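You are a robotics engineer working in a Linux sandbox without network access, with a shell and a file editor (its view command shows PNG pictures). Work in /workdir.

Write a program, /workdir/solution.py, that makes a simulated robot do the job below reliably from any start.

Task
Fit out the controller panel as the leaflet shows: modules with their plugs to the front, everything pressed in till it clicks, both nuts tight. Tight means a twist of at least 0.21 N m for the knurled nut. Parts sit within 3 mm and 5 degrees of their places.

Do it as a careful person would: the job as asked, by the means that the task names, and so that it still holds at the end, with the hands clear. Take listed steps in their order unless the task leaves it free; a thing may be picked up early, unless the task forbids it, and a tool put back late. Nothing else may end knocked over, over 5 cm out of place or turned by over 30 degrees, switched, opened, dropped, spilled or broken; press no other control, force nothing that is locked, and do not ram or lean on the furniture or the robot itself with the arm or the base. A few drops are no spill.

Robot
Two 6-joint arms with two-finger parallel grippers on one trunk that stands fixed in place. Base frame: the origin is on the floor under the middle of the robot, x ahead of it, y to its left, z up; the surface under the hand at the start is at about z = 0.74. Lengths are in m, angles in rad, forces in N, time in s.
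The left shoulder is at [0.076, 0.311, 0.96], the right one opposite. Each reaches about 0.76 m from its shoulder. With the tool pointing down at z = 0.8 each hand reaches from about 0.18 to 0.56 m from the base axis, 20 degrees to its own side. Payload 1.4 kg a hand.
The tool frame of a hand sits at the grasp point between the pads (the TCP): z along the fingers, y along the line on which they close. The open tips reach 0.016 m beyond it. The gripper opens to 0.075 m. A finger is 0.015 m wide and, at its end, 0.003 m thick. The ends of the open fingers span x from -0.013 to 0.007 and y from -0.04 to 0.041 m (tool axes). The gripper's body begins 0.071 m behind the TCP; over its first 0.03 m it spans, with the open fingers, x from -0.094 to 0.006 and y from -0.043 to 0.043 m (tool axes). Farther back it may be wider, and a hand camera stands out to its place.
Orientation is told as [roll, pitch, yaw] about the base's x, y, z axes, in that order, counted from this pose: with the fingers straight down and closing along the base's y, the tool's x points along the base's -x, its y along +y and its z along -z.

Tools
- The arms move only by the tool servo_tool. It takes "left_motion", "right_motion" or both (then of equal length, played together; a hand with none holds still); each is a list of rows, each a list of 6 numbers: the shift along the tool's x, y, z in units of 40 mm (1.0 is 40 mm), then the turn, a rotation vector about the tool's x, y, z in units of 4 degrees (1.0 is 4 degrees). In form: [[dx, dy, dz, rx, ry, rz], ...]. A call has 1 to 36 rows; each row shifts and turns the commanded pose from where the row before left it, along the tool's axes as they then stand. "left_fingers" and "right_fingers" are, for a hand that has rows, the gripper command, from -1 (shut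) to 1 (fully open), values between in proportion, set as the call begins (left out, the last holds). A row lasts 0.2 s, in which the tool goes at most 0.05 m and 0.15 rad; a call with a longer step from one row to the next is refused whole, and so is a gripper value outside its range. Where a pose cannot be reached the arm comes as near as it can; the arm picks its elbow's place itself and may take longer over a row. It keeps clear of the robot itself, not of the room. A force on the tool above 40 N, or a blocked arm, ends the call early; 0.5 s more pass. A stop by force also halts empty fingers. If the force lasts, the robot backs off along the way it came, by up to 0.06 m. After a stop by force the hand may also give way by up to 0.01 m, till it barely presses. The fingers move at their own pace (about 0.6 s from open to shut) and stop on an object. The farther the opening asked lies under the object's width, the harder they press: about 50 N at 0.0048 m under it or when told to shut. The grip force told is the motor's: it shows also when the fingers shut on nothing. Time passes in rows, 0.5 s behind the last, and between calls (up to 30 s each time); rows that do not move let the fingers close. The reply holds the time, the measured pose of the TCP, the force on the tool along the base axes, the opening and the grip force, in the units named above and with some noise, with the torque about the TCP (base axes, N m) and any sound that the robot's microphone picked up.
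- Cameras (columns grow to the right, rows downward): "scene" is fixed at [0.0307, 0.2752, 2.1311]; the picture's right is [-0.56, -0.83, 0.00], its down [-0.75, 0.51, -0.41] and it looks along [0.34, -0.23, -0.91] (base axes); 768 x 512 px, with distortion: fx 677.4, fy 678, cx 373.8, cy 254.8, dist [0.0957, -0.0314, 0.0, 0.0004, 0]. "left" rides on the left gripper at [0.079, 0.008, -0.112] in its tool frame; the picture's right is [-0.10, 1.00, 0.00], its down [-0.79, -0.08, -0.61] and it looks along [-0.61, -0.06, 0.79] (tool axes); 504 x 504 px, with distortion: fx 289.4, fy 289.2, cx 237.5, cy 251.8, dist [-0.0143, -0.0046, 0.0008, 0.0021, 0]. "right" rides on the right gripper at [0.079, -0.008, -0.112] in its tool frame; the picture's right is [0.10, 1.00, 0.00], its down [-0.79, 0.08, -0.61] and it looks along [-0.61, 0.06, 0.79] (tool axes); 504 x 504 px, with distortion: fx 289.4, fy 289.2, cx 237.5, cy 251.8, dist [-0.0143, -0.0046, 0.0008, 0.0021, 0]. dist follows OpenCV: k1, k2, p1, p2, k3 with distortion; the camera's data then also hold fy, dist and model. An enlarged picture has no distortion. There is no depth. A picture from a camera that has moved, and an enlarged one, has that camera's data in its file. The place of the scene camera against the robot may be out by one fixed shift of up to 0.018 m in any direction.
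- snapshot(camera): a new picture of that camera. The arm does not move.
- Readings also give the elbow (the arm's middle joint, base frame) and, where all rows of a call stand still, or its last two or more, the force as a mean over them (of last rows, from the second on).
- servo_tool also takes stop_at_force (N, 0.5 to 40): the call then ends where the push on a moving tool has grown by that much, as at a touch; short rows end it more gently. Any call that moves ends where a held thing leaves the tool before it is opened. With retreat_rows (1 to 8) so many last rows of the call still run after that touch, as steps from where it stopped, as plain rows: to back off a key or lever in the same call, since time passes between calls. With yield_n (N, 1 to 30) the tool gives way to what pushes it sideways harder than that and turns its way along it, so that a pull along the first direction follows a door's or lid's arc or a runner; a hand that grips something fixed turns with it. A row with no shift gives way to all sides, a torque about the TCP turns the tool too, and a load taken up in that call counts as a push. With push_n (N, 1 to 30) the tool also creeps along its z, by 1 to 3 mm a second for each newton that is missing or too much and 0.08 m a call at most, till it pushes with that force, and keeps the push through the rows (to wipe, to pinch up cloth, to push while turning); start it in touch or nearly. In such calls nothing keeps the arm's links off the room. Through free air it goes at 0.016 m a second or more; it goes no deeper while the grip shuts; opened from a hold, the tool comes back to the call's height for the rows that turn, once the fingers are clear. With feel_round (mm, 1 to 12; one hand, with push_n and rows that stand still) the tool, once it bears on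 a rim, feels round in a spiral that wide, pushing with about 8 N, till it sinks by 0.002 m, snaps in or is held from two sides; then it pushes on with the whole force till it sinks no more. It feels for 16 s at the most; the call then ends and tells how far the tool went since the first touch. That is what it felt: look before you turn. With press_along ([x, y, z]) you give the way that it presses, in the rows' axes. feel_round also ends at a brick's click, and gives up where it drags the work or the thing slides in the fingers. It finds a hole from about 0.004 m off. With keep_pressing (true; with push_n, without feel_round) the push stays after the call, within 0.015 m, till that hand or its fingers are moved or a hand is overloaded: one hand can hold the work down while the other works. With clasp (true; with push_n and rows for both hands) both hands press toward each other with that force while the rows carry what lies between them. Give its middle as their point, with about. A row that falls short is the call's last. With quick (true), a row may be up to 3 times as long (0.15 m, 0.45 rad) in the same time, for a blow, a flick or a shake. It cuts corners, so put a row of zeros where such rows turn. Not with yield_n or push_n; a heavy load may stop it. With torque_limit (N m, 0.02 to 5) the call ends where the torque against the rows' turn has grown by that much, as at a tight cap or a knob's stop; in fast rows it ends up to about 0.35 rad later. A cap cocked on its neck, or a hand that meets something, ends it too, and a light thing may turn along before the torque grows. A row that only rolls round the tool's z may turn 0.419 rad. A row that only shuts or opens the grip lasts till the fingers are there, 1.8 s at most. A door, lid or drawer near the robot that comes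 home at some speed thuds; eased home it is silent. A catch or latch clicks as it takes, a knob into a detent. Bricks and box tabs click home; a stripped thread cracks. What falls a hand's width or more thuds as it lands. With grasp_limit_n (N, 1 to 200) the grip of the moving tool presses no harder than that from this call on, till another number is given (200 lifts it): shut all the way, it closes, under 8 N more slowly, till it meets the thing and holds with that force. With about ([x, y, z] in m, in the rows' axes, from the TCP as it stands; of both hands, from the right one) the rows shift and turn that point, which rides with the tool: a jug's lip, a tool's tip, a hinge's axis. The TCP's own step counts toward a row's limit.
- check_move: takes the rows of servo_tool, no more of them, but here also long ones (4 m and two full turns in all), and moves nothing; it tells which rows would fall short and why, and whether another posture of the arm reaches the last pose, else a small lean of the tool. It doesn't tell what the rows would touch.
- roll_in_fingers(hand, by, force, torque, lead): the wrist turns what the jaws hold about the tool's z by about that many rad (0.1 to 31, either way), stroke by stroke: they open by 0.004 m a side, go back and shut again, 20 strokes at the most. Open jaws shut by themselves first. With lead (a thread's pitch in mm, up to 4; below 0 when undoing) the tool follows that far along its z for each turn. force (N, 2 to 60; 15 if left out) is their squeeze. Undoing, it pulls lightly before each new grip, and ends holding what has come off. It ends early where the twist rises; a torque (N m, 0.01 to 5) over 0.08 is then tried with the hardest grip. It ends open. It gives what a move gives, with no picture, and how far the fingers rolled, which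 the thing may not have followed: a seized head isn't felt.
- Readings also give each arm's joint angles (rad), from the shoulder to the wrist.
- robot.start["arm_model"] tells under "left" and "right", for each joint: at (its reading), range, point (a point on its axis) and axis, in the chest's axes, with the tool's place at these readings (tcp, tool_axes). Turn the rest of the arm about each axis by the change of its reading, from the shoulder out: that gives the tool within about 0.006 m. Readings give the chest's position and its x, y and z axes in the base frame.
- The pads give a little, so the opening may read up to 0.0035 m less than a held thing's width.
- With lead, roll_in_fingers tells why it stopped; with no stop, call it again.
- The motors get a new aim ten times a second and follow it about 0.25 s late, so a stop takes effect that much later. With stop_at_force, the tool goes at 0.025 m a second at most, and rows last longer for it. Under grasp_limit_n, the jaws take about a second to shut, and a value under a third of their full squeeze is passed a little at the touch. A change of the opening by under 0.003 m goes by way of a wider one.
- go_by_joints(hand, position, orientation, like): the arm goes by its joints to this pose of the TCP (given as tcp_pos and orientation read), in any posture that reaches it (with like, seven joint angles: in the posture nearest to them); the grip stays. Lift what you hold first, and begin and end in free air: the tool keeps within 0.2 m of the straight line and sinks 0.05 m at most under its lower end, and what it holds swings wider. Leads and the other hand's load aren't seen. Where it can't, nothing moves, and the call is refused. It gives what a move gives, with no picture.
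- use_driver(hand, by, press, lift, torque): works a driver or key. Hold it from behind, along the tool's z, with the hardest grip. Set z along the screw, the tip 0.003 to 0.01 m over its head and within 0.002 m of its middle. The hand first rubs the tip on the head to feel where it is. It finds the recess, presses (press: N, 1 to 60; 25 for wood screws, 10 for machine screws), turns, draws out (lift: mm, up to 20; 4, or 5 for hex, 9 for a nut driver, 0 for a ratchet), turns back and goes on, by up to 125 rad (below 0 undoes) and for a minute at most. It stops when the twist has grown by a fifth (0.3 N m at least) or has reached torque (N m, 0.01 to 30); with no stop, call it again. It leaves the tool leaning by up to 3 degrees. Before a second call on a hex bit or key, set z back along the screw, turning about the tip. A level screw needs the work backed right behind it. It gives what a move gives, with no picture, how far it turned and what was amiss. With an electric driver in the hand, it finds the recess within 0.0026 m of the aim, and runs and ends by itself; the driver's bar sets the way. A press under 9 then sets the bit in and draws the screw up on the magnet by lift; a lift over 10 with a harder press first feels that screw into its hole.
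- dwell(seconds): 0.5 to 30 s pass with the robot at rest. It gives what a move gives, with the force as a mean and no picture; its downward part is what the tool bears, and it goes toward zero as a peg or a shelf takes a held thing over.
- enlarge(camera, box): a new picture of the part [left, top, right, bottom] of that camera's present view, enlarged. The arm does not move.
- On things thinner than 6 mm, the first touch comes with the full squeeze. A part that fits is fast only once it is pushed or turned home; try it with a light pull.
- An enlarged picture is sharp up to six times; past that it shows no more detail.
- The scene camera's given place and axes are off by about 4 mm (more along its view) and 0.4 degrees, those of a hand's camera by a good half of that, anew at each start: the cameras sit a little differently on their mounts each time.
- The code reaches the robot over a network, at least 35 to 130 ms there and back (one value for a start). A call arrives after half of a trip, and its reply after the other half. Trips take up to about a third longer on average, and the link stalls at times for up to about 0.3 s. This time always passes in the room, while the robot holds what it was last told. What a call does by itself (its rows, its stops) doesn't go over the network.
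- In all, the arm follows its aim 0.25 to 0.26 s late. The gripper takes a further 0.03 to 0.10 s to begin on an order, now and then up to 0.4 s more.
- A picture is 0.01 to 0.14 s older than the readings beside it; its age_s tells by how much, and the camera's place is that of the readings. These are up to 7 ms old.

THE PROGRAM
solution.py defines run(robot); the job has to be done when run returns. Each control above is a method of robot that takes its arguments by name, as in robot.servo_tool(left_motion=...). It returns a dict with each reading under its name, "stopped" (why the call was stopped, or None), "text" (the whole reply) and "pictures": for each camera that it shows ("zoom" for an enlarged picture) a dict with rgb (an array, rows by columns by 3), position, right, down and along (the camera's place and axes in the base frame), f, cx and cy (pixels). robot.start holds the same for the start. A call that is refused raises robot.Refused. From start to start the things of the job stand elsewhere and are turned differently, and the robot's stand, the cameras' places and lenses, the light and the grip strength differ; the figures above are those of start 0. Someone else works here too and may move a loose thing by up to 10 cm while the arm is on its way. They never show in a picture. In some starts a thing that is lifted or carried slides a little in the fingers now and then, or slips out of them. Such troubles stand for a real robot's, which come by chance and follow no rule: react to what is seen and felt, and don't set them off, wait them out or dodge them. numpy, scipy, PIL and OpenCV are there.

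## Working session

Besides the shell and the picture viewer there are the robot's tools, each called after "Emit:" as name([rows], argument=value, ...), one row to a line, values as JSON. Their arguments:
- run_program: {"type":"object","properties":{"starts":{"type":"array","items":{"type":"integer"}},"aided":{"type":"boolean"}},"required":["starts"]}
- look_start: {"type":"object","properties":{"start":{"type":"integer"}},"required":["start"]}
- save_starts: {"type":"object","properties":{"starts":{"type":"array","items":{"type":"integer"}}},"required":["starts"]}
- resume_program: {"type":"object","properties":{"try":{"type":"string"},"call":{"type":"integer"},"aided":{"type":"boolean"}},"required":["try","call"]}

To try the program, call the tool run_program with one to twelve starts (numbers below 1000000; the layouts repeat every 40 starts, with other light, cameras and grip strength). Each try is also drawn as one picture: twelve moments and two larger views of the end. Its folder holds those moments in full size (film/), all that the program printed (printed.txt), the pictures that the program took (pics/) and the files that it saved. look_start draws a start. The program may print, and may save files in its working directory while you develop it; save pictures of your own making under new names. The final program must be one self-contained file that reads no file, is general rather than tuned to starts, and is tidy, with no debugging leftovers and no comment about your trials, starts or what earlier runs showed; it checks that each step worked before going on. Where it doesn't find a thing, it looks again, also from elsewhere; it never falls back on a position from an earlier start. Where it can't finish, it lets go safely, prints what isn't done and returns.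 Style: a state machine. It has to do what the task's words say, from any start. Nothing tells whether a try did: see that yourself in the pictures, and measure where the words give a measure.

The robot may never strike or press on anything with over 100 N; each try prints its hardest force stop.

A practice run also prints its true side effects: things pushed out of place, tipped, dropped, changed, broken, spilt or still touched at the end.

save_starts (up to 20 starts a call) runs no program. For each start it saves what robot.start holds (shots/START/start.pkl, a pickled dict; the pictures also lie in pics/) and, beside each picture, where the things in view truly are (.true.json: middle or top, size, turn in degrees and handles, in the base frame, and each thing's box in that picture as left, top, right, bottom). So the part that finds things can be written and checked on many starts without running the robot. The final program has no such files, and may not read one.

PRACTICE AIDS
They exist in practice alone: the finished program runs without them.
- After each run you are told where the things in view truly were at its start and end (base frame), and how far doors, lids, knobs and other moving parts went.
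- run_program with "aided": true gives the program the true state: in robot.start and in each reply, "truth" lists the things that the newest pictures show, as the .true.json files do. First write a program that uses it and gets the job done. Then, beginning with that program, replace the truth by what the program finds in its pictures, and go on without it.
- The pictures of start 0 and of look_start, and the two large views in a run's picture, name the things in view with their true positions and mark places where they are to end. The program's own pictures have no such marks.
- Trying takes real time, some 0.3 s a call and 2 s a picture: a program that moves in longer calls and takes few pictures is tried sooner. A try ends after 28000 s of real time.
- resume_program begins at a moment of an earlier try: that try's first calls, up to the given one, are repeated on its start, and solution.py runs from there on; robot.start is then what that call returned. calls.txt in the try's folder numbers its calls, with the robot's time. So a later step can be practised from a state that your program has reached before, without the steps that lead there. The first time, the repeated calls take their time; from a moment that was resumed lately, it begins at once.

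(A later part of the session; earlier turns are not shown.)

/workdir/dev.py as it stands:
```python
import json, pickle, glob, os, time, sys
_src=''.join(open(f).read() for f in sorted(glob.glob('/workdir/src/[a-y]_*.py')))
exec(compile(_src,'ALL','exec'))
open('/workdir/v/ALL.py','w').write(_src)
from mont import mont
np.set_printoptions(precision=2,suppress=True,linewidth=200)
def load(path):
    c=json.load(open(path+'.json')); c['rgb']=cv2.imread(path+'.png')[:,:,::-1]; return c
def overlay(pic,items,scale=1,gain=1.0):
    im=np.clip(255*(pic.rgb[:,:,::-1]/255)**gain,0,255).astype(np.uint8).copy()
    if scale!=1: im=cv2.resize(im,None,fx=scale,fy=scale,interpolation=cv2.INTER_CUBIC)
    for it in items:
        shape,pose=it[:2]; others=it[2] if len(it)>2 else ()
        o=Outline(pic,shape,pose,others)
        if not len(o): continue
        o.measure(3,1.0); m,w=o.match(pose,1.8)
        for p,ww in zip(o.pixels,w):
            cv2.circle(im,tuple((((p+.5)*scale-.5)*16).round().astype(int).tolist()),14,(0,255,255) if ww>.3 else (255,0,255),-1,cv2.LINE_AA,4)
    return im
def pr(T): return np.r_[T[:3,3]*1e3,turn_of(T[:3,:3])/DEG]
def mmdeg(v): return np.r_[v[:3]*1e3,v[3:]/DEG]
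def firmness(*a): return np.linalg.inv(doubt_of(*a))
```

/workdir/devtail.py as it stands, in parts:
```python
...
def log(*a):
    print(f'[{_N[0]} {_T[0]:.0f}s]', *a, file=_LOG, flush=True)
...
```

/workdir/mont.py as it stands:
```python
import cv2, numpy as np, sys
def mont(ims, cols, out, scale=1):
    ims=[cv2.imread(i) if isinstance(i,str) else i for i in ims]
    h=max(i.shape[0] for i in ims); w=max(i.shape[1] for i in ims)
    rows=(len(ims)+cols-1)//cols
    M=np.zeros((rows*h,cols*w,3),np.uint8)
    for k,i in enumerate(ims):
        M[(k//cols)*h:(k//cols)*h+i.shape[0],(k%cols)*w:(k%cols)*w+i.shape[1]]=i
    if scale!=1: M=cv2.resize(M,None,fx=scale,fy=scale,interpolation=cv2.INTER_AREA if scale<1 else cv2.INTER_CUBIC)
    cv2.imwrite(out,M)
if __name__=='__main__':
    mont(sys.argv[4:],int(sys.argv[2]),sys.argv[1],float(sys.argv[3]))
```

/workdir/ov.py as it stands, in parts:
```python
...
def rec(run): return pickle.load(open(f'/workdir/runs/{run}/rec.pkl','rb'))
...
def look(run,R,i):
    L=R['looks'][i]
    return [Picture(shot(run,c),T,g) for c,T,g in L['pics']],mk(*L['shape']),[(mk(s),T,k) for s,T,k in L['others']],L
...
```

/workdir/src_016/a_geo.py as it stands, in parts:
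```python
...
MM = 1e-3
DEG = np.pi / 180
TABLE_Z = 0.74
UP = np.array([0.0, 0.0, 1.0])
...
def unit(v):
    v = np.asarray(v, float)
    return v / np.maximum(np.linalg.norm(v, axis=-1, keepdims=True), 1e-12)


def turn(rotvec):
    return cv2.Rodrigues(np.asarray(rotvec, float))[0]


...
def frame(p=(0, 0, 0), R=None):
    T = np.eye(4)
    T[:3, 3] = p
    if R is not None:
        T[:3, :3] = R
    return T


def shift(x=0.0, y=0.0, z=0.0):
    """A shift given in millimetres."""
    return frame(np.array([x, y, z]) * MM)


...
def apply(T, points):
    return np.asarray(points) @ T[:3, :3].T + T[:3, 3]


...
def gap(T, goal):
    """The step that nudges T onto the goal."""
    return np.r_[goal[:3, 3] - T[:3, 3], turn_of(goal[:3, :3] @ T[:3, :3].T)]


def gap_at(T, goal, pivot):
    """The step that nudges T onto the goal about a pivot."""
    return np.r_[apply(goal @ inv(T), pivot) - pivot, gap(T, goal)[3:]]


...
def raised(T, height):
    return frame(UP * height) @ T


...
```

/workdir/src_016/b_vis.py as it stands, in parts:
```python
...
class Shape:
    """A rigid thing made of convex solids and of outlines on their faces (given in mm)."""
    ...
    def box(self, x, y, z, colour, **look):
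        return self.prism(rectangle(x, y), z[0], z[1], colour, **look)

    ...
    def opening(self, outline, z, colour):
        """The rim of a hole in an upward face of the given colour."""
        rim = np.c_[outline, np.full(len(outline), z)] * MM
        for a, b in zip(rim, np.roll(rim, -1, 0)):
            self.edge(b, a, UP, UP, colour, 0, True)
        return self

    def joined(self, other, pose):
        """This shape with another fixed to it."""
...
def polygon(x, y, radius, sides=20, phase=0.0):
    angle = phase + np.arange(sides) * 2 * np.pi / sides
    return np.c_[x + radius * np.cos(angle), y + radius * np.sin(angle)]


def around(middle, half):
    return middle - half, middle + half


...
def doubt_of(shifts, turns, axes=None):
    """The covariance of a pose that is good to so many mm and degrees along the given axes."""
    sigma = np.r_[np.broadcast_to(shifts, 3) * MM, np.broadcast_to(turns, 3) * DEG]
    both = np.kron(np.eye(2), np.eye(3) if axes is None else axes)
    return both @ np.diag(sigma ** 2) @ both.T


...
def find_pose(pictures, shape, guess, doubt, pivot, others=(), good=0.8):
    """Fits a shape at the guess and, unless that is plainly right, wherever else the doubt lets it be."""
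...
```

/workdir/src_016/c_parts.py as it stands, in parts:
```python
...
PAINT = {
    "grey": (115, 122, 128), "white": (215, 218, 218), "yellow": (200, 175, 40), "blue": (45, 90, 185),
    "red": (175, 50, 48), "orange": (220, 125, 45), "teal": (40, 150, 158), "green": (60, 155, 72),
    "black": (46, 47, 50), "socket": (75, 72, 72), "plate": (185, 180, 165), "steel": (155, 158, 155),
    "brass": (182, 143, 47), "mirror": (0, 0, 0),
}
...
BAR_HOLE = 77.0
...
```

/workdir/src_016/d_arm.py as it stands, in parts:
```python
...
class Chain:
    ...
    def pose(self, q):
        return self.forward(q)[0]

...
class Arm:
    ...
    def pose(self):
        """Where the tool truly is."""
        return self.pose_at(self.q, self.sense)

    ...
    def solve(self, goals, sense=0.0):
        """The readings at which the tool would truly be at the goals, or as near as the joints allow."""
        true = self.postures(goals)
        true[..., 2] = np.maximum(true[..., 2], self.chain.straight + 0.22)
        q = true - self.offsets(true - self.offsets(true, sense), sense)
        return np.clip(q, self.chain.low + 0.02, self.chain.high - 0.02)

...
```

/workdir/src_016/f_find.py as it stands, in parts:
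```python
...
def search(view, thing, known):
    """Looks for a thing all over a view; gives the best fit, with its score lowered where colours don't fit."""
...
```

```bash
cd /workdir; ls runs | tail -14; cat seq.py; cat ov.py; cat plan.py
```

```text
014_start9
015_start4
016_start0
016_start1
016_start10
016_start11
016_start12
016_start13
016_start14
016_start17
016_start18
016_start19
016_start3
016_start4
import sys,re,glob
pat=sys.argv[1]; 
for run in sys.argv[2:]:
  for f in sorted(glob.glob(f'runs/{run}*/log.txt'),key=lambda f:int(re.search(r'start(\d+)',f)[1])):
    cur=None; out=[]
    def flush():
        if cur and re.search(pat,cur) and out: print(f.split('/')[1][4:],cur,':',' '.join(out))
    for l in open(f):
        m=re.match(r'\[(\d+) (\d+)s\] (.*)',l)
        if not m: continue
        c,t,x=m[1],m[2],m[3].strip(); x=re.sub(r'\s+',' ',x).replace('[ ','[')
        if x.startswith('=='):
            w=x.split(' ',2); st=w[1]; nm=w[2] if len(w)>2 else ''
            if st=='choose': continue
            if nm!=cur: flush(); cur=nm; out=[]
            if st in('regrip','press','push','back_off','set_down','look_around','find','fitted','pick','hover','reach_nut','tighten'): out.append({'press':'\n    PRESS','push':'PUSH','pick':'\n   pick','hover':'hov'}.get(st,st)+(f'@{c}' if st in('regrip','press','push','pick','look_around','back_off','reach_nut') else ''))
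            if st=='screw': out.append('s')
            if st=='land': out.append('.')
        elif 'heard: snap' in x: out.append('SNAP')
        elif x.startswith('TROUBLE'): out.append('!'+('blk' if 'blocked' in x else 'slip' if 'slipped' in x else 'left' if 'left the' in x else 'F40'))
        elif x.startswith('off seat'): out.append('off'+x[9:])
        elif re.match(r'(left|right) lean \d+ to',x): out.append('('+re.sub(r' tip.*skew \d+','',x).replace('left lean ','L').replace('right lean ','R').split(' cost')[0]+')')
        elif x.startswith('pressed'): out.append(x.split()[1]+x.split()[3]+'/'+x.split()[5]+'N')
        elif 'GIVING' in x: out.append('GIVEUP')
    flush()
"""ov.py RUN look1 look2 ... : overlays of logged fits; 'c12' shows the picture of call 12"""
from dev import *
def rec(run): return pickle.load(open(f'/workdir/runs/{run}/rec.pkl','rb'))
_M={}
def shot(run,call):
    if run not in _M:
        calls=[i+1 for i,(n,k,r) in enumerate(rec(run)['rec']) if r.get('pictures')]
        files=sorted((f for f in glob.glob(f'/workdir/runs/{run}/pics/*.png') if '/000_' not in f),key=lambda f:int(os.path.basename(f).split('_')[0]))
        _M[run]=dict(zip(calls[::-1],files[::-1]))
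    return load(_M[run][min(c for c in _M[run] if c>=call)][:-4])
def mk(solids,edges=()):
    s=Shape();s.solids=list(solids);s.edges=list(edges);return s
def look(run,R,i):
    L=R['looks'][i]
    return [Picture(shot(run,c),T,g) for c,T,g in L['pics']],mk(*L['shape']),[(mk(s),T,k) for s,T,k in L['others']],L
if __name__=='__main__':
    ims=[];cols=4;scale=.75
    for a in sys.argv[1:]:
        if '_' in a: run=a;R=rec(run)
        elif a[0]=='s': scale=float(a[1:])
        elif a[0]=='n': cols=int(a[1:])
        elif a[0]=='c':
            im=(255*(shot(run,int(a[1:]))['rgb'][:,:,::-1]/255)**.75).astype(np.uint8).copy();cv2.putText(im,a,(5,20),0,.7,(255,255,255),2);ims.append(im)
        else:
            pics,S,O,L=look(run,R,int(a))
            for p in pics:
                im=overlay(p,[(S,L['pose'],O)],gain=.75);cv2.putText(im,f"{a} {L['name']} {L['score']:.2f}",(5,20),0,.7,(255,255,255),2);ims.append(im)
    mont(ims,min(cols,len(ims)),'/workdir/v/a.png',scale)
_M = list(range(10)); _R = list(range(10, 17)); _B = [17, 18, 19]
_PLAN = {n: [17] for n in (4, 18, 19, 17, 10, 1, 12)}
_PLAN.update({n: [0, 1, 2, 3, 4] for n in (0, 3, 14, 13)})
_PLAN[11] = [17, 18, 19]
```

```bash
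cd /workdir; grep -v '^\[[0-9]* [0-9]*s\]    search' runs/016_start10/log.txt | cut -c1-230 | sed -n 1,70p
```

```text
[0 0s] == survey 
[9 6s]     panel [564.  38. 740.   0.   0.   0.] | plug rack [ 470.  332.  740.    0.    0. -180.] | fuse rack [ 556. -218.  740.    0.   -0.    0.] | rest [ 650. -226.  740.    0.   -0.    0.] | grey module [540. 249. 740.  -0.  
[9 6s]     cpu 10s
[9 6s] == calibrate 
[11 17s]    fit#0 ? 0.95/111 d [ 1.  -2.6 -0.4  0.3  0.1 -0.1] prior [2.5 2.5 2.5 0.2 0.2 0.2] post [0.4 0.6 0.4 0.2 0.2 0.2] 0.2s
[13 19s]    fit#1 ? 0.92/127 d [ 0.5 -0.1  0.2 -0.1 -0.1  0.1] prior [0.4 0.6 0.4 0.2 0.2 0.2] post [0.3 0.4 0.3 0.1 0.2 0.2] 0.1s
[15 23s]    fit#2 panel 0.91/511 d [-10.2   6.4 -18.5   2.7   5.3  -1.3] prior [28.8 25.6 21.   3.   3.6  3.1] post [0.2 0.2 0.4 0.1 0.2 0.1] 0.5s
[17 26s]    fit#3 panel 0.95/681 d [ 1.9 -2.5  2.  -0.3 -0.2 -0.1] prior [3.2 3.7 2.5 0.5 0.5 0.3] post [0.1 0.  0.1 0.1 0.1 0. ] 0.1s
[20 31s]    fit#4 ? 0.98/115 d [-1.8 -2.8  0.9 -0.1 -0.   0.2] prior [2.5 2.5 2.5 0.2 0.2 0.2] post [0.3 0.6 0.4 0.2 0.2 0.2] 0.2s
[22 33s]    fit#5 ? 0.92/132 d [-0.1 -0.3 -0.3 -0.1  0.  -0.2] prior [0.4 0.6 0.4 0.2 0.2 0.2] post [0.3 0.4 0.4 0.1 0.1 0.2] 0.1s
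[24 37s]    fit#6 panel 0.92/482 d [13.6 -0.1  8.3  2.3 -1.3 -2.7] prior [28.5 26.4 22.5  3.2  3.5  3.2] post [0.3 0.2 0.3 0.1 0.2 0.1] 0.5s
[26 41s]    fit#7 panel 0.94/700 d [ 0.8  2.7 -0.3  0.4 -0.   0. ] prior [3.3 3.5 2.5 0.6 0.5 0.3] post [0.1 0.1 0.1 0.1 0.1 0. ] 0.1s
[26 41s] == tour 
[26 41s]     
[26 41s] == choose 
[26 41s] == inspect 
[26 41s] == choose 
[26 41s] == plan steel bar
[26 41s]     steel bar right lean 55 from 47 to 90 tip [2. 0. 1.] skew 45 seat dz 0 cost 8.2
[26 41s] == approach steel bar
[29 47s]    fit#8 steel bar 0.83/108 d [ 2.9  0.2 -0.3 -0.2  0.1  0. ] prior [5.  8.6 6.  0.8 1.3 2.1] post [1.5 0.5 0.7 0.3 0.7 0.9] 0.0s
[29 47s] == pick steel bar
[31 48s]    fit#9 steel bar 0.83/157 d [ 1.  -1.4 -0.2  0.1  0.7  0.9] prior [3.2 4.4 3.5 0.6 0.9 1.1] post [1.  0.4 0.3 0.1 0.5 0.6] 0.0s
[36 56s] == look_around steel bar
[38 61s]    fit#10 panel 0.94/306 d [-2.2 -2.3 -1.5 -0.2  0.   0.3] prior [6.9 5.  5.1 0.6 0.8 0.7] post [0.4 0.6 0.6 0.2 0.2 0.1] 0.0s
[38 61s]     steel bar [ 700. -252.  742.    8.  -20. -126.]
[38 61s] == choose steel bar
[38 61s] == plan steel bar
[38 61s]     steel bar right lean 55 from 53 to 90 tip [-2.  0.  1.] skew 0 seat dz 0 cost 5.2
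[38 61s] == approach steel bar
[41 69s]    fit#11 steel bar 0.45/98 d [ -9.8   1.5 -11.2  -0.2  -0.    1. ] prior [7.7 7.1 5.1 1.2 2.4 2.2] post [2.8 3.8 1.4 1.2 1.7 0.2] 0.3s
[41 69s] == look_around steel bar
[43 74s]    fit#12 panel 0.95/277 d [-0.  -0.1 -0.3 -0.1 -0.1  0.1] prior [6.4 4.8 4.8 0.6 0.8 0.7] post [0.4 0.6 0.6 0.2 0.2 0.1] 0.0s
[43 74s]     steel bar [ 698. -253.  743.    8.    4.   53.]
[43 74s] == choose steel bar
[43 74s] == plan steel bar
[43 74s]     steel bar right lean 55 from 53 to 90 tip [2. 0. 1.] skew 0 seat dz 0 cost 5.1
[43 74s] == approach steel bar
[46 83s]    fit#13 steel bar 0.33/86 d [17.6 -1.9 12.8 -0.4  0.   0.3] prior [7.8 7.5 5.4 1.1 2.1 2.3] post [1.5 2.  0.7 0.9 1.2 0.2] 0.3s
[46 83s] == look_around steel bar
[48 88s]    fit#14 panel 0.94/282 d [ 0.5  0.1  0.3  0.  -0.  -0.1] prior [6.4 4.8 4.8 0.6 0.8 0.7] post [0.4 0.7 0.6 0.2 0.2 0.1] 0.0s
[48 88s]     steel bar [ 700. -252.  742.    6.    5.   52.]
[48 88s] == choose steel bar
[48 88s] == plan steel bar
[48 88s]     steel bar right lean 45 from 37 to 90 tip [-0.  0.  1.] skew 15 seat dz 0 cost 5.6
[48 88s] == approach steel bar
[51 96s]    fit#15 steel bar 0.75/115 d [ 11.3  -4.6 -19.5   0.1  -2.5   1.1] prior [7.7 7.5 5.3 1.1 2.  2.3] post [2.6 3.  0.9 1.  1.5 0.4] 0.3s
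[51 96s] == plan steel bar
[51 96s]     steel bar right lean 45 from 23 to 90 tip [-0.  0.  1.] skew 30 seat dz 0 cost 7.9
[51 96s] == approach steel bar
[54 102s]    fit#16 steel bar 0.61/162 d [-1.9  0.   7.9 -0.7 -0.  -0.3] prior [4.4 5.6 3.5 1.1 1.5 0.8] post [1.  0.4 0.8 0.7 1.  0.4] 0.3s
[54 102s] == pick steel bar
[56 103s]    fit#17 steel bar 0.42/207 d [ 0.8 -0.9  1.3  0.1 -0.1  0.2] prior [3.  3.8 2.3 0.8 1.1 0.6] post [1.  0.3 0.7 0.6 0.7 0.3] 0.3s
[56 103s] == look_around steel bar
[58 108s]    fit#18 panel 0.96/261 d [ 3.1  1.3  2.5  0.2 -0.4 -0. ] prior [5.1 3.9 3.9 0.6 0.6 0.6] post [0.4 0.6 0.6 0.2 0.2 0.1] 0.0s
[58 108s]     steel bar [ 700. -252.  742.    9.    6.   52.]
[58 108s] == choose steel bar
[58 108s] == plan steel bar
[58 108s]     steel bar right lean 55 from 52 to 90 tip [2. 0. 1.] skew 0 seat dz 0 cost 6.0
[58 108s] == approach steel bar
[61 116s]    fit#19 steel bar 0.41/78 d [-8.5  3.1 -2.8  0.5 -0.2  1.5] prior [7.6 6.9 5.  1.1 2.  2.3] post [1.2 1.5 0.9 0.9 1.4 0.1] 0.2s
[61 116s] == look_around steel bar
[63 121s]    fit#20 panel 0.95/282 d [-0.  -0.1 -0.3  0.   0.  -0. ] prior [6.2 4.7 4.7 0.6 0.8 0.7] post [0.4 0.6 0.6 0.2 0.2 0.1] 0.0s
[63 121s]     steel bar [ 703. -251.  744.   29.  -52. -117.]
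[63 121s] == choose steel bar
[63 121s] == plan steel bar
[63 121s]     steel bar NONE
[63 121s]     tug right tool [ -4.9   0.   16.8   0.1 140.   -0. ] pull [-70.8 -70.6  -0. ] bar [ 703.4 -250.8  744.5   29.1  -52.5 -116.7]
[63 121s] == drag steel bar
[66 129s]    fit#21 steel bar 0.79/87 d [ 0.  -5.3  3.9 -1.2 -0.4 -0.9] prior [7.3 7.1 4.5 1.8 1.4 2.3] post [1.5 0.5 0.7 1.  1.1 0.4] 0.2s
```

```bash
cd /workdir; python ov.py 016_start10 8 9 c38 11 c43 13 15 16 17 s.65 n3
```

```text
(no output)
```

View /workdir/v/a.png

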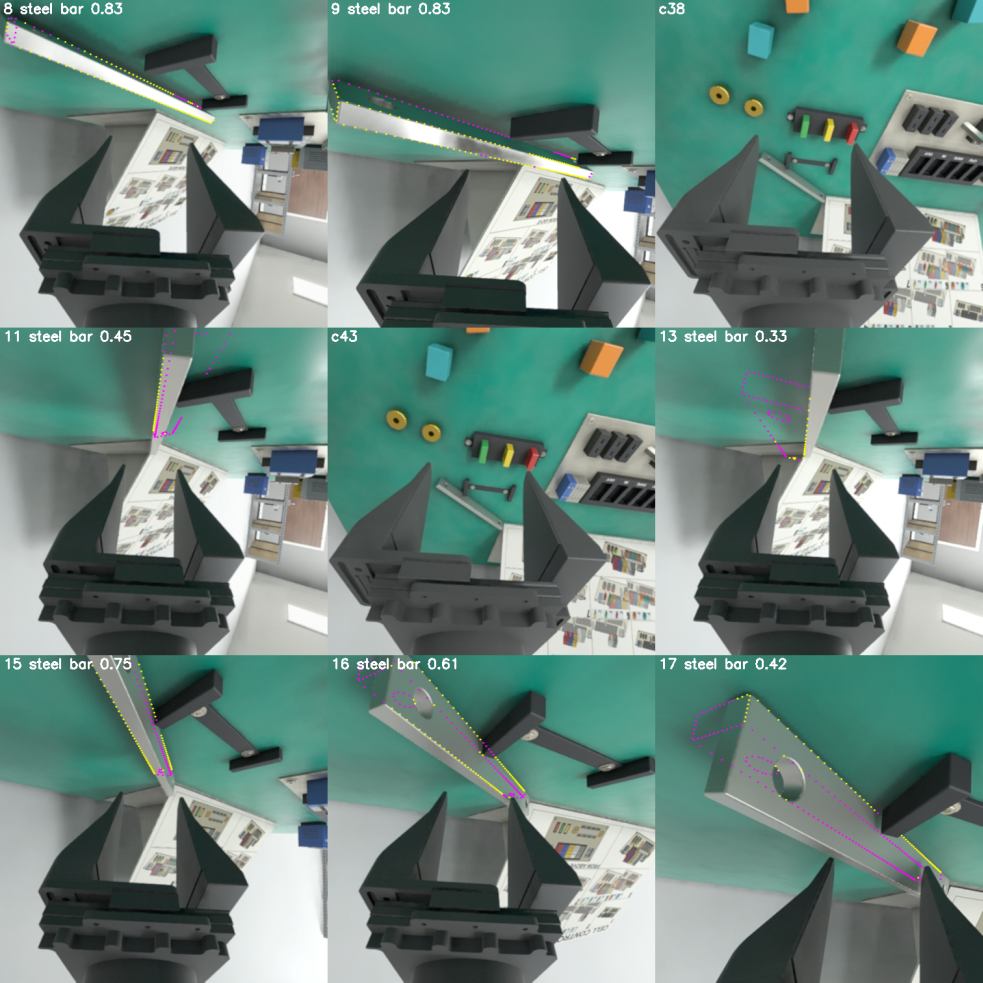

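```bash
cd /workdir; cat dev.py; cat at1.py | head -40; python - <<'E'
import json,glob
for n in range(20):
    t=json.load(open(glob.glob(f'/workdir/shots/{n}/pics/*scene.true.json')[0]))
    th=t if isinstance(t,list) else t.get('things',t)
    for x in th:
        if 'bar' in str(x.get('name','')): print(n,{k:v for k,v in x.items() if k not in('box','name')})
E
```

```text
import json, pickle, glob, os, time, sys
_src=''.join(open(f).read() for f in sorted(glob.glob('/workdir/src/[a-y]_*.py')))
exec(compile(_src,'ALL','exec'))
open('/workdir/v/ALL.py','w').write(_src)
from mont import mont
np.set_printoptions(precision=2,suppress=True,linewidth=200)
def load(path):
    c=json.load(open(path+'.json')); c['rgb']=cv2.imread(path+'.png')[:,:,::-1]; return c
def overlay(pic,items,scale=1,gain=1.0):
    im=np.clip(255*(pic.rgb[:,:,::-1]/255)**gain,0,255).astype(np.uint8).copy()
    if scale!=1: im=cv2.resize(im,None,fx=scale,fy=scale,interpolation=cv2.INTER_CUBIC)
    for it in items:
        shape,pose=it[:2]; others=it[2] if len(it)>2 else ()
        o=Outline(pic,shape,pose,others)
        if not len(o): continue
        o.measure(3,1.0); m,w=o.match(pose,1.8)
        for p,ww in zip(o.pixels,w):
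            cv2.circle(im,tuple((((p+.5)*scale-.5)*16).round().astype(int).tolist()),14,(0,255,255) if ww>.3 else (255,0,255),-1,cv2.LINE_AA,4)
    return im
def pr(T): return np.r_[T[:3,3]*1e3,turn_of(T[:3,:3])/DEG]
def mmdeg(v): return np.r_[v[:3]*1e3,v[3:]/DEG]
def firmness(*a): return np.linalg.inv(doubt_of(*a))
from ov import *
import re
KINDS={k.name:k for k in (MODULE,PLUG,RELAY,FUSE,BAR,NUT)}
def lookalikes(kind):
    body=kind.make(PAINT['grey']).solids[0][2]; size=np.ptp(body,axis=0); out=[]
    for R in Rotation.create_group('O').as_matrix().round():
        if np.abs(np.log(np.abs(R)@size/size)).max()<0.43 and not any(np.allclose(R@turn(UP*kind.period),T[:3,:3],atol=.01) for T in out):
            out.append(frame(body.mean(0)-R@body.mean(0),R))
    return out
res=[]
for run in sys.argv[1:]:
    R=rec(run); st=None
    for l in open(f'runs/{run}/log.txt'):
        m=re.search(r'== (\w+)',l)
        if m: st=m[1]; first=True
        m=re.search(r'fit#(\d+) (\w+) (\w+) ',l)
        if m and st=='pick' and first and m[3] in('module','plug','relay','fuse'):
            first=False; i=int(m[1]); pics,S,O,L=look(run,R,i); kind=KINDS[m[3]]
            if L['score']<.4: continue
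            S=kind.make(PAINT[m[2]]); t=time.process_time()
            fits=[fit_pose(pics,S,L['pose']@T,doubt_of(6,3),O,(14,8,4,3),pivot=apply(L['pose'],S.solids[0][2].mean(0))) for T in lookalikes(kind)]
            res.append((run,i,m[2],m[3],L['score'],[(f.score,f.count,turn_of((inv(L['pose'])@f.pose)[:3,:3])/DEG,mmdeg(gap(L['pose']@T,f.pose))) for f,T in zip(fits,lookalikes(kind))],[np.allclose(T,np.eye(4)) for T in lookalikes(kind)],time.process_time()-t))
pickle.dump(res,open('v/at.pkl','wb'))
0 {'centre': [0.667, -0.255, 0.754], 'size': [0.182, 0.022, 0.008], 'yaw': -88.0, 'tilt': 0, 'foot_top_z': [0.75, 0.758]}
1 {'centre': [0.671, -0.246, 0.751], 'size': [0.182, 0.022, 0.008], 'yaw': -128.0, 'tilt': 5, 'foot_top_z': [0.74, 0.762]}
2 {'centre': [0.669, -0.234, 0.754], 'size': [0.182, 0.022, 0.008], 'yaw': -87.0, 'tilt': 0, 'foot_top_z': [0.75, 0.758]}
3 {'centre': [0.678, -0.272, 0.754], 'size': [0.182, 0.022, 0.008], 'yaw': -79.0, 'tilt': 0, 'foot_top_z': [0.75, 0.758]}
4 {'centre': [0.773, -0.217, 0.744], 'size': [0.182, 0.022, 0.008], 'yaw': -97.0, 'tilt': 0, 'foot_top_z': [0.74, 0.748]}
5 {'centre': [0.667, -0.255, 0.754], 'size': [0.182, 0.022, 0.008], 'yaw': -87.0, 'tilt': 0, 'foot_top_z': [0.75, 0.758]}
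6 {'centre': [0.643, -0.232, 0.754], 'size': [0.182, 0.022, 0.008], 'yaw': -91.0, 'tilt': 0, 'foot_top_z': [0.75, 0.758]}
7 {'centre': [0.673, -0.257, 0.754], 'size': [0.182, 0.022, 0.008], 'yaw': -88.0, 'tilt': 0, 'foot_top_z': [0.75, 0.758]}
8 {'centre': [0.676, -0.254, 0.754], 'size': [0.182, 0.022, 0.008], 'yaw': -97.0, 'tilt': 0, 'foot_top_z': [0.75, 0.758]}
9 {'centre': [0.663, -0.273, 0.754], 'size': [0.182, 0.022, 0.008], 'yaw': -94.0, 'tilt': 0, 'foot_top_z': [0.75, 0.758]}
10 {'centre': [0.697, -0.254, 0.749], 'size': [0.182, 0.022, 0.008], 'yaw': -83.0, 'tilt': 33, 'foot_top_z': [0.74, 0.759]}
11 {'centre': [0.647, -0.233, 0.754], 'size': [0.182, 0.022, 0.008], 'yaw': -91.0, 'tilt': 0, 'foot_top_z': [0.75, 0.758]}
12 {'centre': [0.67, -0.152, 0.751], 'size': [0.182, 0.022, 0.008], 'yaw': -111.0, 'tilt': 5, 'foot_top_z': [0.74, 0.762]}
13 {'centre': [0.667, -0.271, 0.754], 'size': [0.182, 0.022, 0.008], 'yaw': -87.0, 'tilt': 0, 'foot_top_z': [0.75, 0.758]}
14 {'centre': [0.667, -0.253, 0.754], 'size': [0.182, 0.022, 0.008], 'yaw': -94.0, 'tilt': 0, 'foot_top_z': [0.75, 0.758]}
15 {'centre': [0.66, -0.249, 0.754], 'size': [0.182, 0.022, 0.008], 'yaw': -90.0, 'tilt': 0, 'foot_top_z': [0.75, 0.758]}
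16 {'centre': [0.664, -0.238, 0.754], 'size': [0.182, 0.022, 0.008], 'yaw': -85.0, 'tilt': 0, 'foot_top_z': [0.75, 0.758]}
17 {'centre': [0.692, -0.277, 0.749], 'size': [0.182, 0.022, 0.008], 'yaw': -101.0, 'tilt': 29, 'foot_top_z': [0.74, 0.758]}
18 {'centre': [0.712, -0.25, 0.744], 'size': [0.182, 0.022, 0.008], 'yaw': -99.0, 'tilt': 0, 'foot_top_z': [0.74, 0.748]}
19 {'centre': [0.708, -0.222, 0.744], 'size': [0.182, 0.022, 0.008], 'yaw': -94.0, 'tilt': 0, 'foot_top_z': [0.74, 0.748]}
```

```bash
cd /workdir; cat > at3.py <<'E'
from ov import *
import re
def bar2(paint):
    shape = Shape().box(around(0, 91), around(0, 11), (0, 8), paint, radius=0.5)
    for side in (-1, 1):
        shape.opening(polygon(side * BAR_HOLE, 0, 4.6, 12), 8, paint)
    flip=frame((0,0,8*MM),turn([np.pi,0,0]))
    b=shape.joined(shape,flip); shape.edges+=b.edges[len(shape.edges)+12:]
    return shape
S=bar2(PAINT['steel'])
def rolled(pose,roll):
    mid=apply(pose,(0,0,4*MM)); x=pose[:3,0]; y=unit(np.cross(UP,x))
    R=np.c_[x,y,np.cross(x,y)]@turn([roll,0,0])
    T=frame(mid,R)@shift(z=-4)
    return raised(T,max(0,TABLE_Z-apply(T,S.corners)[:,2].min()))
def roll_of(T): return np.degrees(np.arctan2(T[2,1],T[2,2]))
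def looks(run):
    st=None;held=False
    for l in open(f'runs/{run}/log.txt'):
        m=re.search(r'== (\w+)',l)
        if m: st=m[1]; k=0
        m=re.search(r'fit#(\d+) steel bar .*prior \[\s*([\d.]+)\s+([\d.]+)',l)
        if m and st in('approach','drag') or m and st=='pick' and k==0:
            k+=1; yield int(m[1]),st
if __name__=='__main__':
  for run in sys.argv[1:]:
    R=rec(run)
    for i,st in list(looks(run))[:14]:
        pics,_,O,L=look(run,R,i); t=time.process_time(); out=[]
        for r in (0,-15,15,-30,30,-45,45,-65,65,90):
            g=rolled(L['guess'],r*DEG); d=L['doubt']+doubt_of((3,2,2),(5,1,1),g[:3,:3])
            f=find_pose(pics,S,g,d,apply(g,(0,0,4*MM)),O)
            miss=gap_at(g,f.pose,apply(g,(0,0,4*MM)))
            out.append((f.count*(f.score-.55),r,f.score,f.count,roll_of(f.pose),miss@np.linalg.solve(d,miss),f))
        z=out[0]; out.sort(key=lambda o:-o[2])
        print(run[4:],i,st,f"old {L['score']:.2f} r{roll_of(L['pose']):.0f} | flat {z[2]:.2f}/{z[3]} r{z[4]:.0f} |",' '.join(f'[{o[1]}>{o[4]:.0f} {o[2]:.2f}/{o[3]} m{o[5]:.0f}]' for o in out[:3]),mmdeg(gap(L['guess'],out[0][6].pose))[:3].round(0))
E
(python at3.py 016_start10 016_start17 016_start18 > v/o1.txt &  python at3.py 016_start19 016_start4 016_start1 016_start12 016_start11 > v/o2.txt; wait); cat v/o1.txt v/o2.txt
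```

```text
start10 8 approach old 0.83 r32 | flat 0.56/171 r4 | [45>33 0.81/158 m7] [30>33 0.79/161 m2] [65>59 0.68/156 m8] [ 5. -2. -1.]
start10 9 pick old 0.83 r33 | flat 0.62/174 r-3 | [30>37 0.96/110 m5] [15>19 0.83/106 m7] [90>90 0.71/104 m3] [ 2.  0. -1.]
start10 11 approach old 0.45 r17 | flat 0.43/96 r-2 | [90>87 0.92/64 m1] [65>74 0.81/56 m4] [-45>-65 0.50/106 m20] [ 3. -0.  8.]
start10 13 approach old 0.33 r8 | flat 0.37/87 r3 | [90>91 0.92/63 m0] [-65>-72 0.79/61 m4] [-15>-14 0.51/77 m4] [-2.  3.  7.]
start10 15 approach old 0.75 r5 | flat 0.79/113 r-1 | [65>60 0.96/71 m5] [-15>-9 0.91/72 m16] [-30>-31 0.89/114 m21] [8. 4. 2.]
start10 16 approach old 0.61 r4 | flat 0.63/163 r1 | [90>92 0.83/150 m14] [-65>-61 0.72/121 m6] [-45>-45 0.72/123 m8] [-17.   7.  27.]
start10 17 pick old 0.42 r4 | flat 0.64/187 r-13 | [90>98 0.87/211 m16] [-65>-79 0.86/212 m21] [-45>-47 0.73/157 m3] [-15.   6.  20.]
start10 19 approach old 0.41 r11 | flat 0.41/77 r1 | [90>89 0.95/56 m1] [65>86 0.90/61 m18] [-65>-74 0.73/57 m5] [-3.  4. 11.]
start10 21 drag old 0.79 r50 | flat 0.70/103 r-3 | [-65>-81 0.87/116 m12] [65>66 0.82/85 m1] [90>94 0.80/110 m1] [-14.  -1.  10.]
start10 22 drag old 0.77 r50 | flat 0.69/107 r2 | [90>87 0.91/112 m1] [-65>-82 0.86/113 m12] [65>67 0.82/82 m1] [-1. -1.  3.]
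start10 23 drag old 0.23 r90 | flat 0.51/50 r-1 | [15>11 0.55/40 m11] [0>-1 0.51/50 m9] [-45>-41 0.44/36 m3] [21. 38. -0.]
start10 25 approach old 0.76 r12 | flat 0.79/111 r-3 | [90>88 0.92/127 m0] [-30>-23 0.90/75 m14] [-15>-11 0.90/75 m12] [-3.  3. 11.]
start10 26 approach old 0.74 r11 | flat 0.90/85 r-2 | [90>76 0.95/79 m9] [45>59 0.93/78 m8] [0>-2 0.90/85 m18] [-2.  6. 14.]
start10 27 pick old 0.54 r11 | flat 0.52/164 r-4 | [45>39 0.67/132 m4] [65>60 0.67/132 m1] [90>88 0.58/176 m15] [-4. -2. 24.]
start17 8 approach old 0.98 r32 | flat 0.47/124 r7 | [45>47 1.00/81 m3] [30>36 0.84/86 m3] [15>27 0.71/102 m7] [-0. -1. -6.]
start17 9 drag old 0.98 r31 | flat 0.56/126 r5 | [15>26 1.00/73 m8] [30>29 0.99/72 m6] [45>33 0.95/78 m12] [-3.  7.  2.]
start17 10 approach old 0.91 r30 | flat 0.52/162 r8 | [15>30 0.92/100 m9] [30>28 0.90/102 m2] [45>44 0.59/161 m6] [-1.  1.  2.]
start17 11 pick old 0.89 r28 | flat 0.51/178 r0 | [15>14 0.92/116 m3] [30>28 0.88/124 m3] [-15>-2 0.58/191 m13] [2. 6. 4.]
start17 12 drag old 0.80 r30 | flat 0.92/128 r-4 | [15>22 0.98/77 m4] [-15>-5 0.93/128 m10] [0>-4 0.92/128 m5] [-3. -0. -0.]
start17 13 drag old 0.77 r28 | flat 0.87/132 r-4 | [30>23 0.97/85 m2] [45>23 0.97/85 m19] [15>0 0.93/129 m11] [ 1. -0.  9.]
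start17 14 drag old 0.17 r28 | flat 0.14/110 r2 | [-65>-68 0.19/96 m10] [-45>-46 0.18/134 m9] [30>28 0.17/84 m1] [14.  1. 27.]
start17 16 approach old 0.76 r46 | flat 0.89/129 r4 | [30>29 0.97/91 m5] [0>4 0.89/129 m1] [15>6 0.83/129 m3] [ 5. -5. -8.]
start17 17 approach old 0.52 r46 | flat 0.99/84 r-1 | [0>-1 0.99/84 m7] [-15>-5 0.96/86 m8] [15>15 0.90/85 m6] [-10.   4.  10.]
start17 19 approach old 0.86 r17 | flat 1.00/84 r-0 | [0>-0 1.00/84 m1] [-15>-12 0.96/88 m2] [30>26 0.82/121 m2] [ 1. -8.  1.]
start17 20 pick old 0.71 r17 | flat 0.89/184 r-1 | [15>2 0.89/188 m7] [0>-1 0.89/184 m0] [-15>-5 0.82/185 m4] [-1. -2. -0.]
start18 8 drag old 0.98 r1 | flat 0.98/144 r1 | [-15>-2 0.99/135 m12] [0>1 0.98/144 m1] [15>20 0.96/82 m1] [ 4. -0. -5.]
start18 9 drag old 0.95 r0 | flat 0.87/135 r-3 | [15>18 0.94/88 m1] [0>-3 0.87/135 m1] [30>38 0.87/133 m6] [-1. -0.  4.]
start18 10 drag old 0.13 r-1 | flat 0.18/147 r-3 | [90>95 0.49/140 m27] [65>66 0.40/145 m23] [-65>-68 0.25/113 m12] [ 7. -3. 33.]
start18 12 approach old 0.69 r16 | flat 0.90/111 r-2 | [0>-2 0.90/111 m1] [-15>-4 0.84/111 m5] [-30>-21 0.75/80 m14] [ 2.  2. -4.]
start18 13 pick old 0.61 r16 | flat 0.96/180 r-2 | [0>-2 0.96/180 m0] [-15>-2 0.96/180 m7] [15>18 0.63/174 m1] [ 0. -1.  1.]
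start18 15 approach old 0.98 r28 | flat 0.73/85 r-0 | [30>29 0.98/87 m0] [15>27 0.96/87 m5] [45>31 0.92/106 m7] [ 1. -2.  2.]
start18 16 pick old 0.92 r28 | flat 0.67/141 r-1 | [30>29 0.93/142 m0] [15>28 0.92/142 m6] [45>30 0.92/142 m9] [-1. -0.  0.]
start19 8 approach old 0.64 r13 | flat 0.87/145 r-1 | [-15>-10 0.91/84 m7] [0>-1 0.87/145 m2] [15>2 0.87/143 m8] [ 9.  1. -1.]
start19 9 pick old 0.76 r13 | flat 0.77/176 r1 | [-15>-15 0.81/106 m3] [0>1 0.77/176 m2] [15>8 0.71/172 m5] [-1.  0.  1.]
start19 12 approach old 0.81 r-2 | flat 0.93/141 r-2 | [0>-2 0.93/141 m2] [-15>-2 0.92/141 m9] [15>1 0.87/145 m8] [10.  2. -4.]
start19 13 approach old 0.95 r-2 | flat 0.95/120 r-2 | [0>-2 0.95/120 m2] [-15>-3 0.94/119 m9] [30>37 0.85/76 m2] [ 2.  1. -2.]
start19 14 pick old 0.95 r-2 | flat 0.97/189 r-2 | [0>-2 0.97/189 m0] [-15>-2 0.96/189 m8] [15>19 0.88/117 m1] [ 0. -0.  1.]
start19 15 drag old 0.88 r-1 | flat 0.90/150 r-1 | [0>-1 0.90/150 m17] [-15>-1 0.89/149 m25] [65>65 0.78/151 m14] [  8. -10.   4.]
start19 16 approach old 0.77 r-1 | flat 0.83/109 r-1 | [0>-1 0.83/109 m3] [-15>-2 0.83/109 m11] [15>20 0.76/105 m2] [ 3.  5. -1.]
start19 17 pick old 0.80 r-1 | flat 0.84/181 r-2 | [30>22 0.84/109 m3] [0>-2 0.84/181 m5] [-15>-2 0.81/188 m10] [-3.  1.  4.]
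start19 18 approach old 0.68 r-1 | flat 0.75/136 r0 | [0>0 0.75/136 m4] [-15>-1 0.73/136 m13] [15>22 0.72/128 m9] [ 3. -3.  3.]
start19 19 pick old 0.81 r-1 | flat 0.82/209 r1 | [15>22 0.83/126 m3] [30>34 0.82/125 m2] [0>1 0.82/209 m1] [-1. -1.  4.]
start19 20 approach old 0.72 r-1 | flat 0.75/135 r-0 | [0>-0 0.75/135 m1] [-15>-2 0.73/138 m8] [15>21 0.70/131 m4] [0. 1. 1.]
start19 21 pick old 0.82 r-1 | flat 0.83/193 r-0 | [15>21 0.86/118 m3] [30>29 0.83/121 m3] [0>-0 0.83/193 m2] [-3.  0.  3.]
start19 22 approach old 0.70 r-1 | flat 0.75/135 r-0 | [0>-0 0.75/135 m2] [-15>-2 0.73/136 m9] [30>23 0.71/129 m3] [-0.  5.  1.]
start19 23 pick old 0.71 r-1 | flat 0.74/181 r1 | [15>20 0.82/112 m3] [30>28 0.80/116 m5] [0>1 0.74/181 m2] [-2.  2.  2.]
start4 8 drag old 0.95 r0 | flat 0.94/93 r-1 | [0>-1 0.94/93 m1] [-15>-3 0.94/93 m9] [30>26 0.84/62 m1] [ 3.  4. -2.]
start4 9 drag old 0.85 r0 | flat 0.81/43 r0 | [15>19 0.84/20 m2] [0>0 0.81/43 m1] [30>30 0.81/20 m2] [-1.  6.  3.]
start4 10 drag old 0.04 r-0 | flat 0.04/95 r0 | [-65>-65 0.06/62 m0] [-45>-45 0.05/91 m0] [-30>-30 0.05/91 m1] [ 5.  0. 12.]
start4 12 drag old 0.85 r1 | flat 0.84/122 r-2 | [30>31 0.96/76 m13] [-15>-4 0.84/122 m12] [0>-2 0.84/122 m3] [-19.   6.  13.]
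start4 13 drag old 0.98 r0 | flat 0.98/129 r1 | [15>19 1.00/82 m1] [30>28 1.00/81 m1] [0>1 0.98/129 m1] [-1. -4.  3.]
start4 14 drag old 0.51 r-0 | flat 0.96/145 r-4 | [0>-4 0.96/145 m19] [-15>-4 0.95/144 m27] [45>42 0.78/140 m10] [10. -7. -2.]
start4 16 drag old 0.97 r-0 | flat 0.98/141 r-2 | [0>-2 0.98/141 m2] [-15>-3 0.96/139 m9] [30>31 0.80/85 m8] [ 4. -2. -2.]
start4 17 drag old 0.94 r-0 | flat 0.87/137 r-3 | [15>19 0.95/83 m1] [45>28 0.93/85 m14] [30>27 0.91/85 m1] [-1. -2.  4.]
start4 18 approach old 0.22 r-2 | flat 0.24/167 r-3 | [-65>-65 0.26/106 m9] [15>15 0.26/113 m6] [65>65 0.25/159 m5] [-1. 14. 15.]
start4 20 approach old 0.96 r10 | flat 1.00/113 r0 | [0>0 1.00/113 m1] [-15>-12 0.99/112 m1] [15>4 0.97/149 m6] [ 3. -3. -3.]
start4 21 pick old 0.97 r10 | flat 0.98/109 r-1 | [0>-1 0.98/109 m0] [15>11 0.97/110 m1] [-15>-12 0.87/101 m1] [-1.  1. -0.]
start1 8 approach old 0.38 r-2 | flat 0.52/37 r-4 | [0>-4 0.52/37 m21] [-65>-69 0.45/46 m10] [90>90 0.44/31 m1] [15.  3. 14.]
start1 10 approach old 0.85 r-1 | flat 0.62/72 r-1 | [-15>-14 0.70/61 m1] [0>-1 0.62/72 m1] [-30>-28 0.61/58 m1] [ 2. -2.  0.]
start1 11 pick old 0.94 r-1 | flat 0.94/134 r-1 | [0>-1 0.94/134 m4] [-15>-3 0.86/129 m8] [15>11 0.59/160 m4] [-1. -1. -0.]
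start12 8 approach old 0.84 r-5 | flat 0.84/125 r-4 | [0>-4 0.84/125 m2] [-15>-5 0.84/125 m6] [-45>-46 0.84/122 m12] [ 4. -2. -1.]
start12 9 pick old 0.85 r-4 | flat 0.85/186 r-4 | [-15>-4 0.98/193 m8] [0>-4 0.85/186 m2] [15>19 0.75/180 m2] [-1. -4.  2.]
start11 8 approach old 0.81 r-2 | flat 0.81/164 r-3 | [15>1 0.82/164 m8] [-65>-63 0.82/118 m11] [0>-3 0.81/164 m1] [-5. -0.  3.]
start11 9 pick old 0.96 r-2 | flat 0.96/194 r-2 | [0>-2 0.96/194 m0] [-15>-3 0.95/196 m6] [30>27 0.79/140 m7] [-0.  1.  1.]
```

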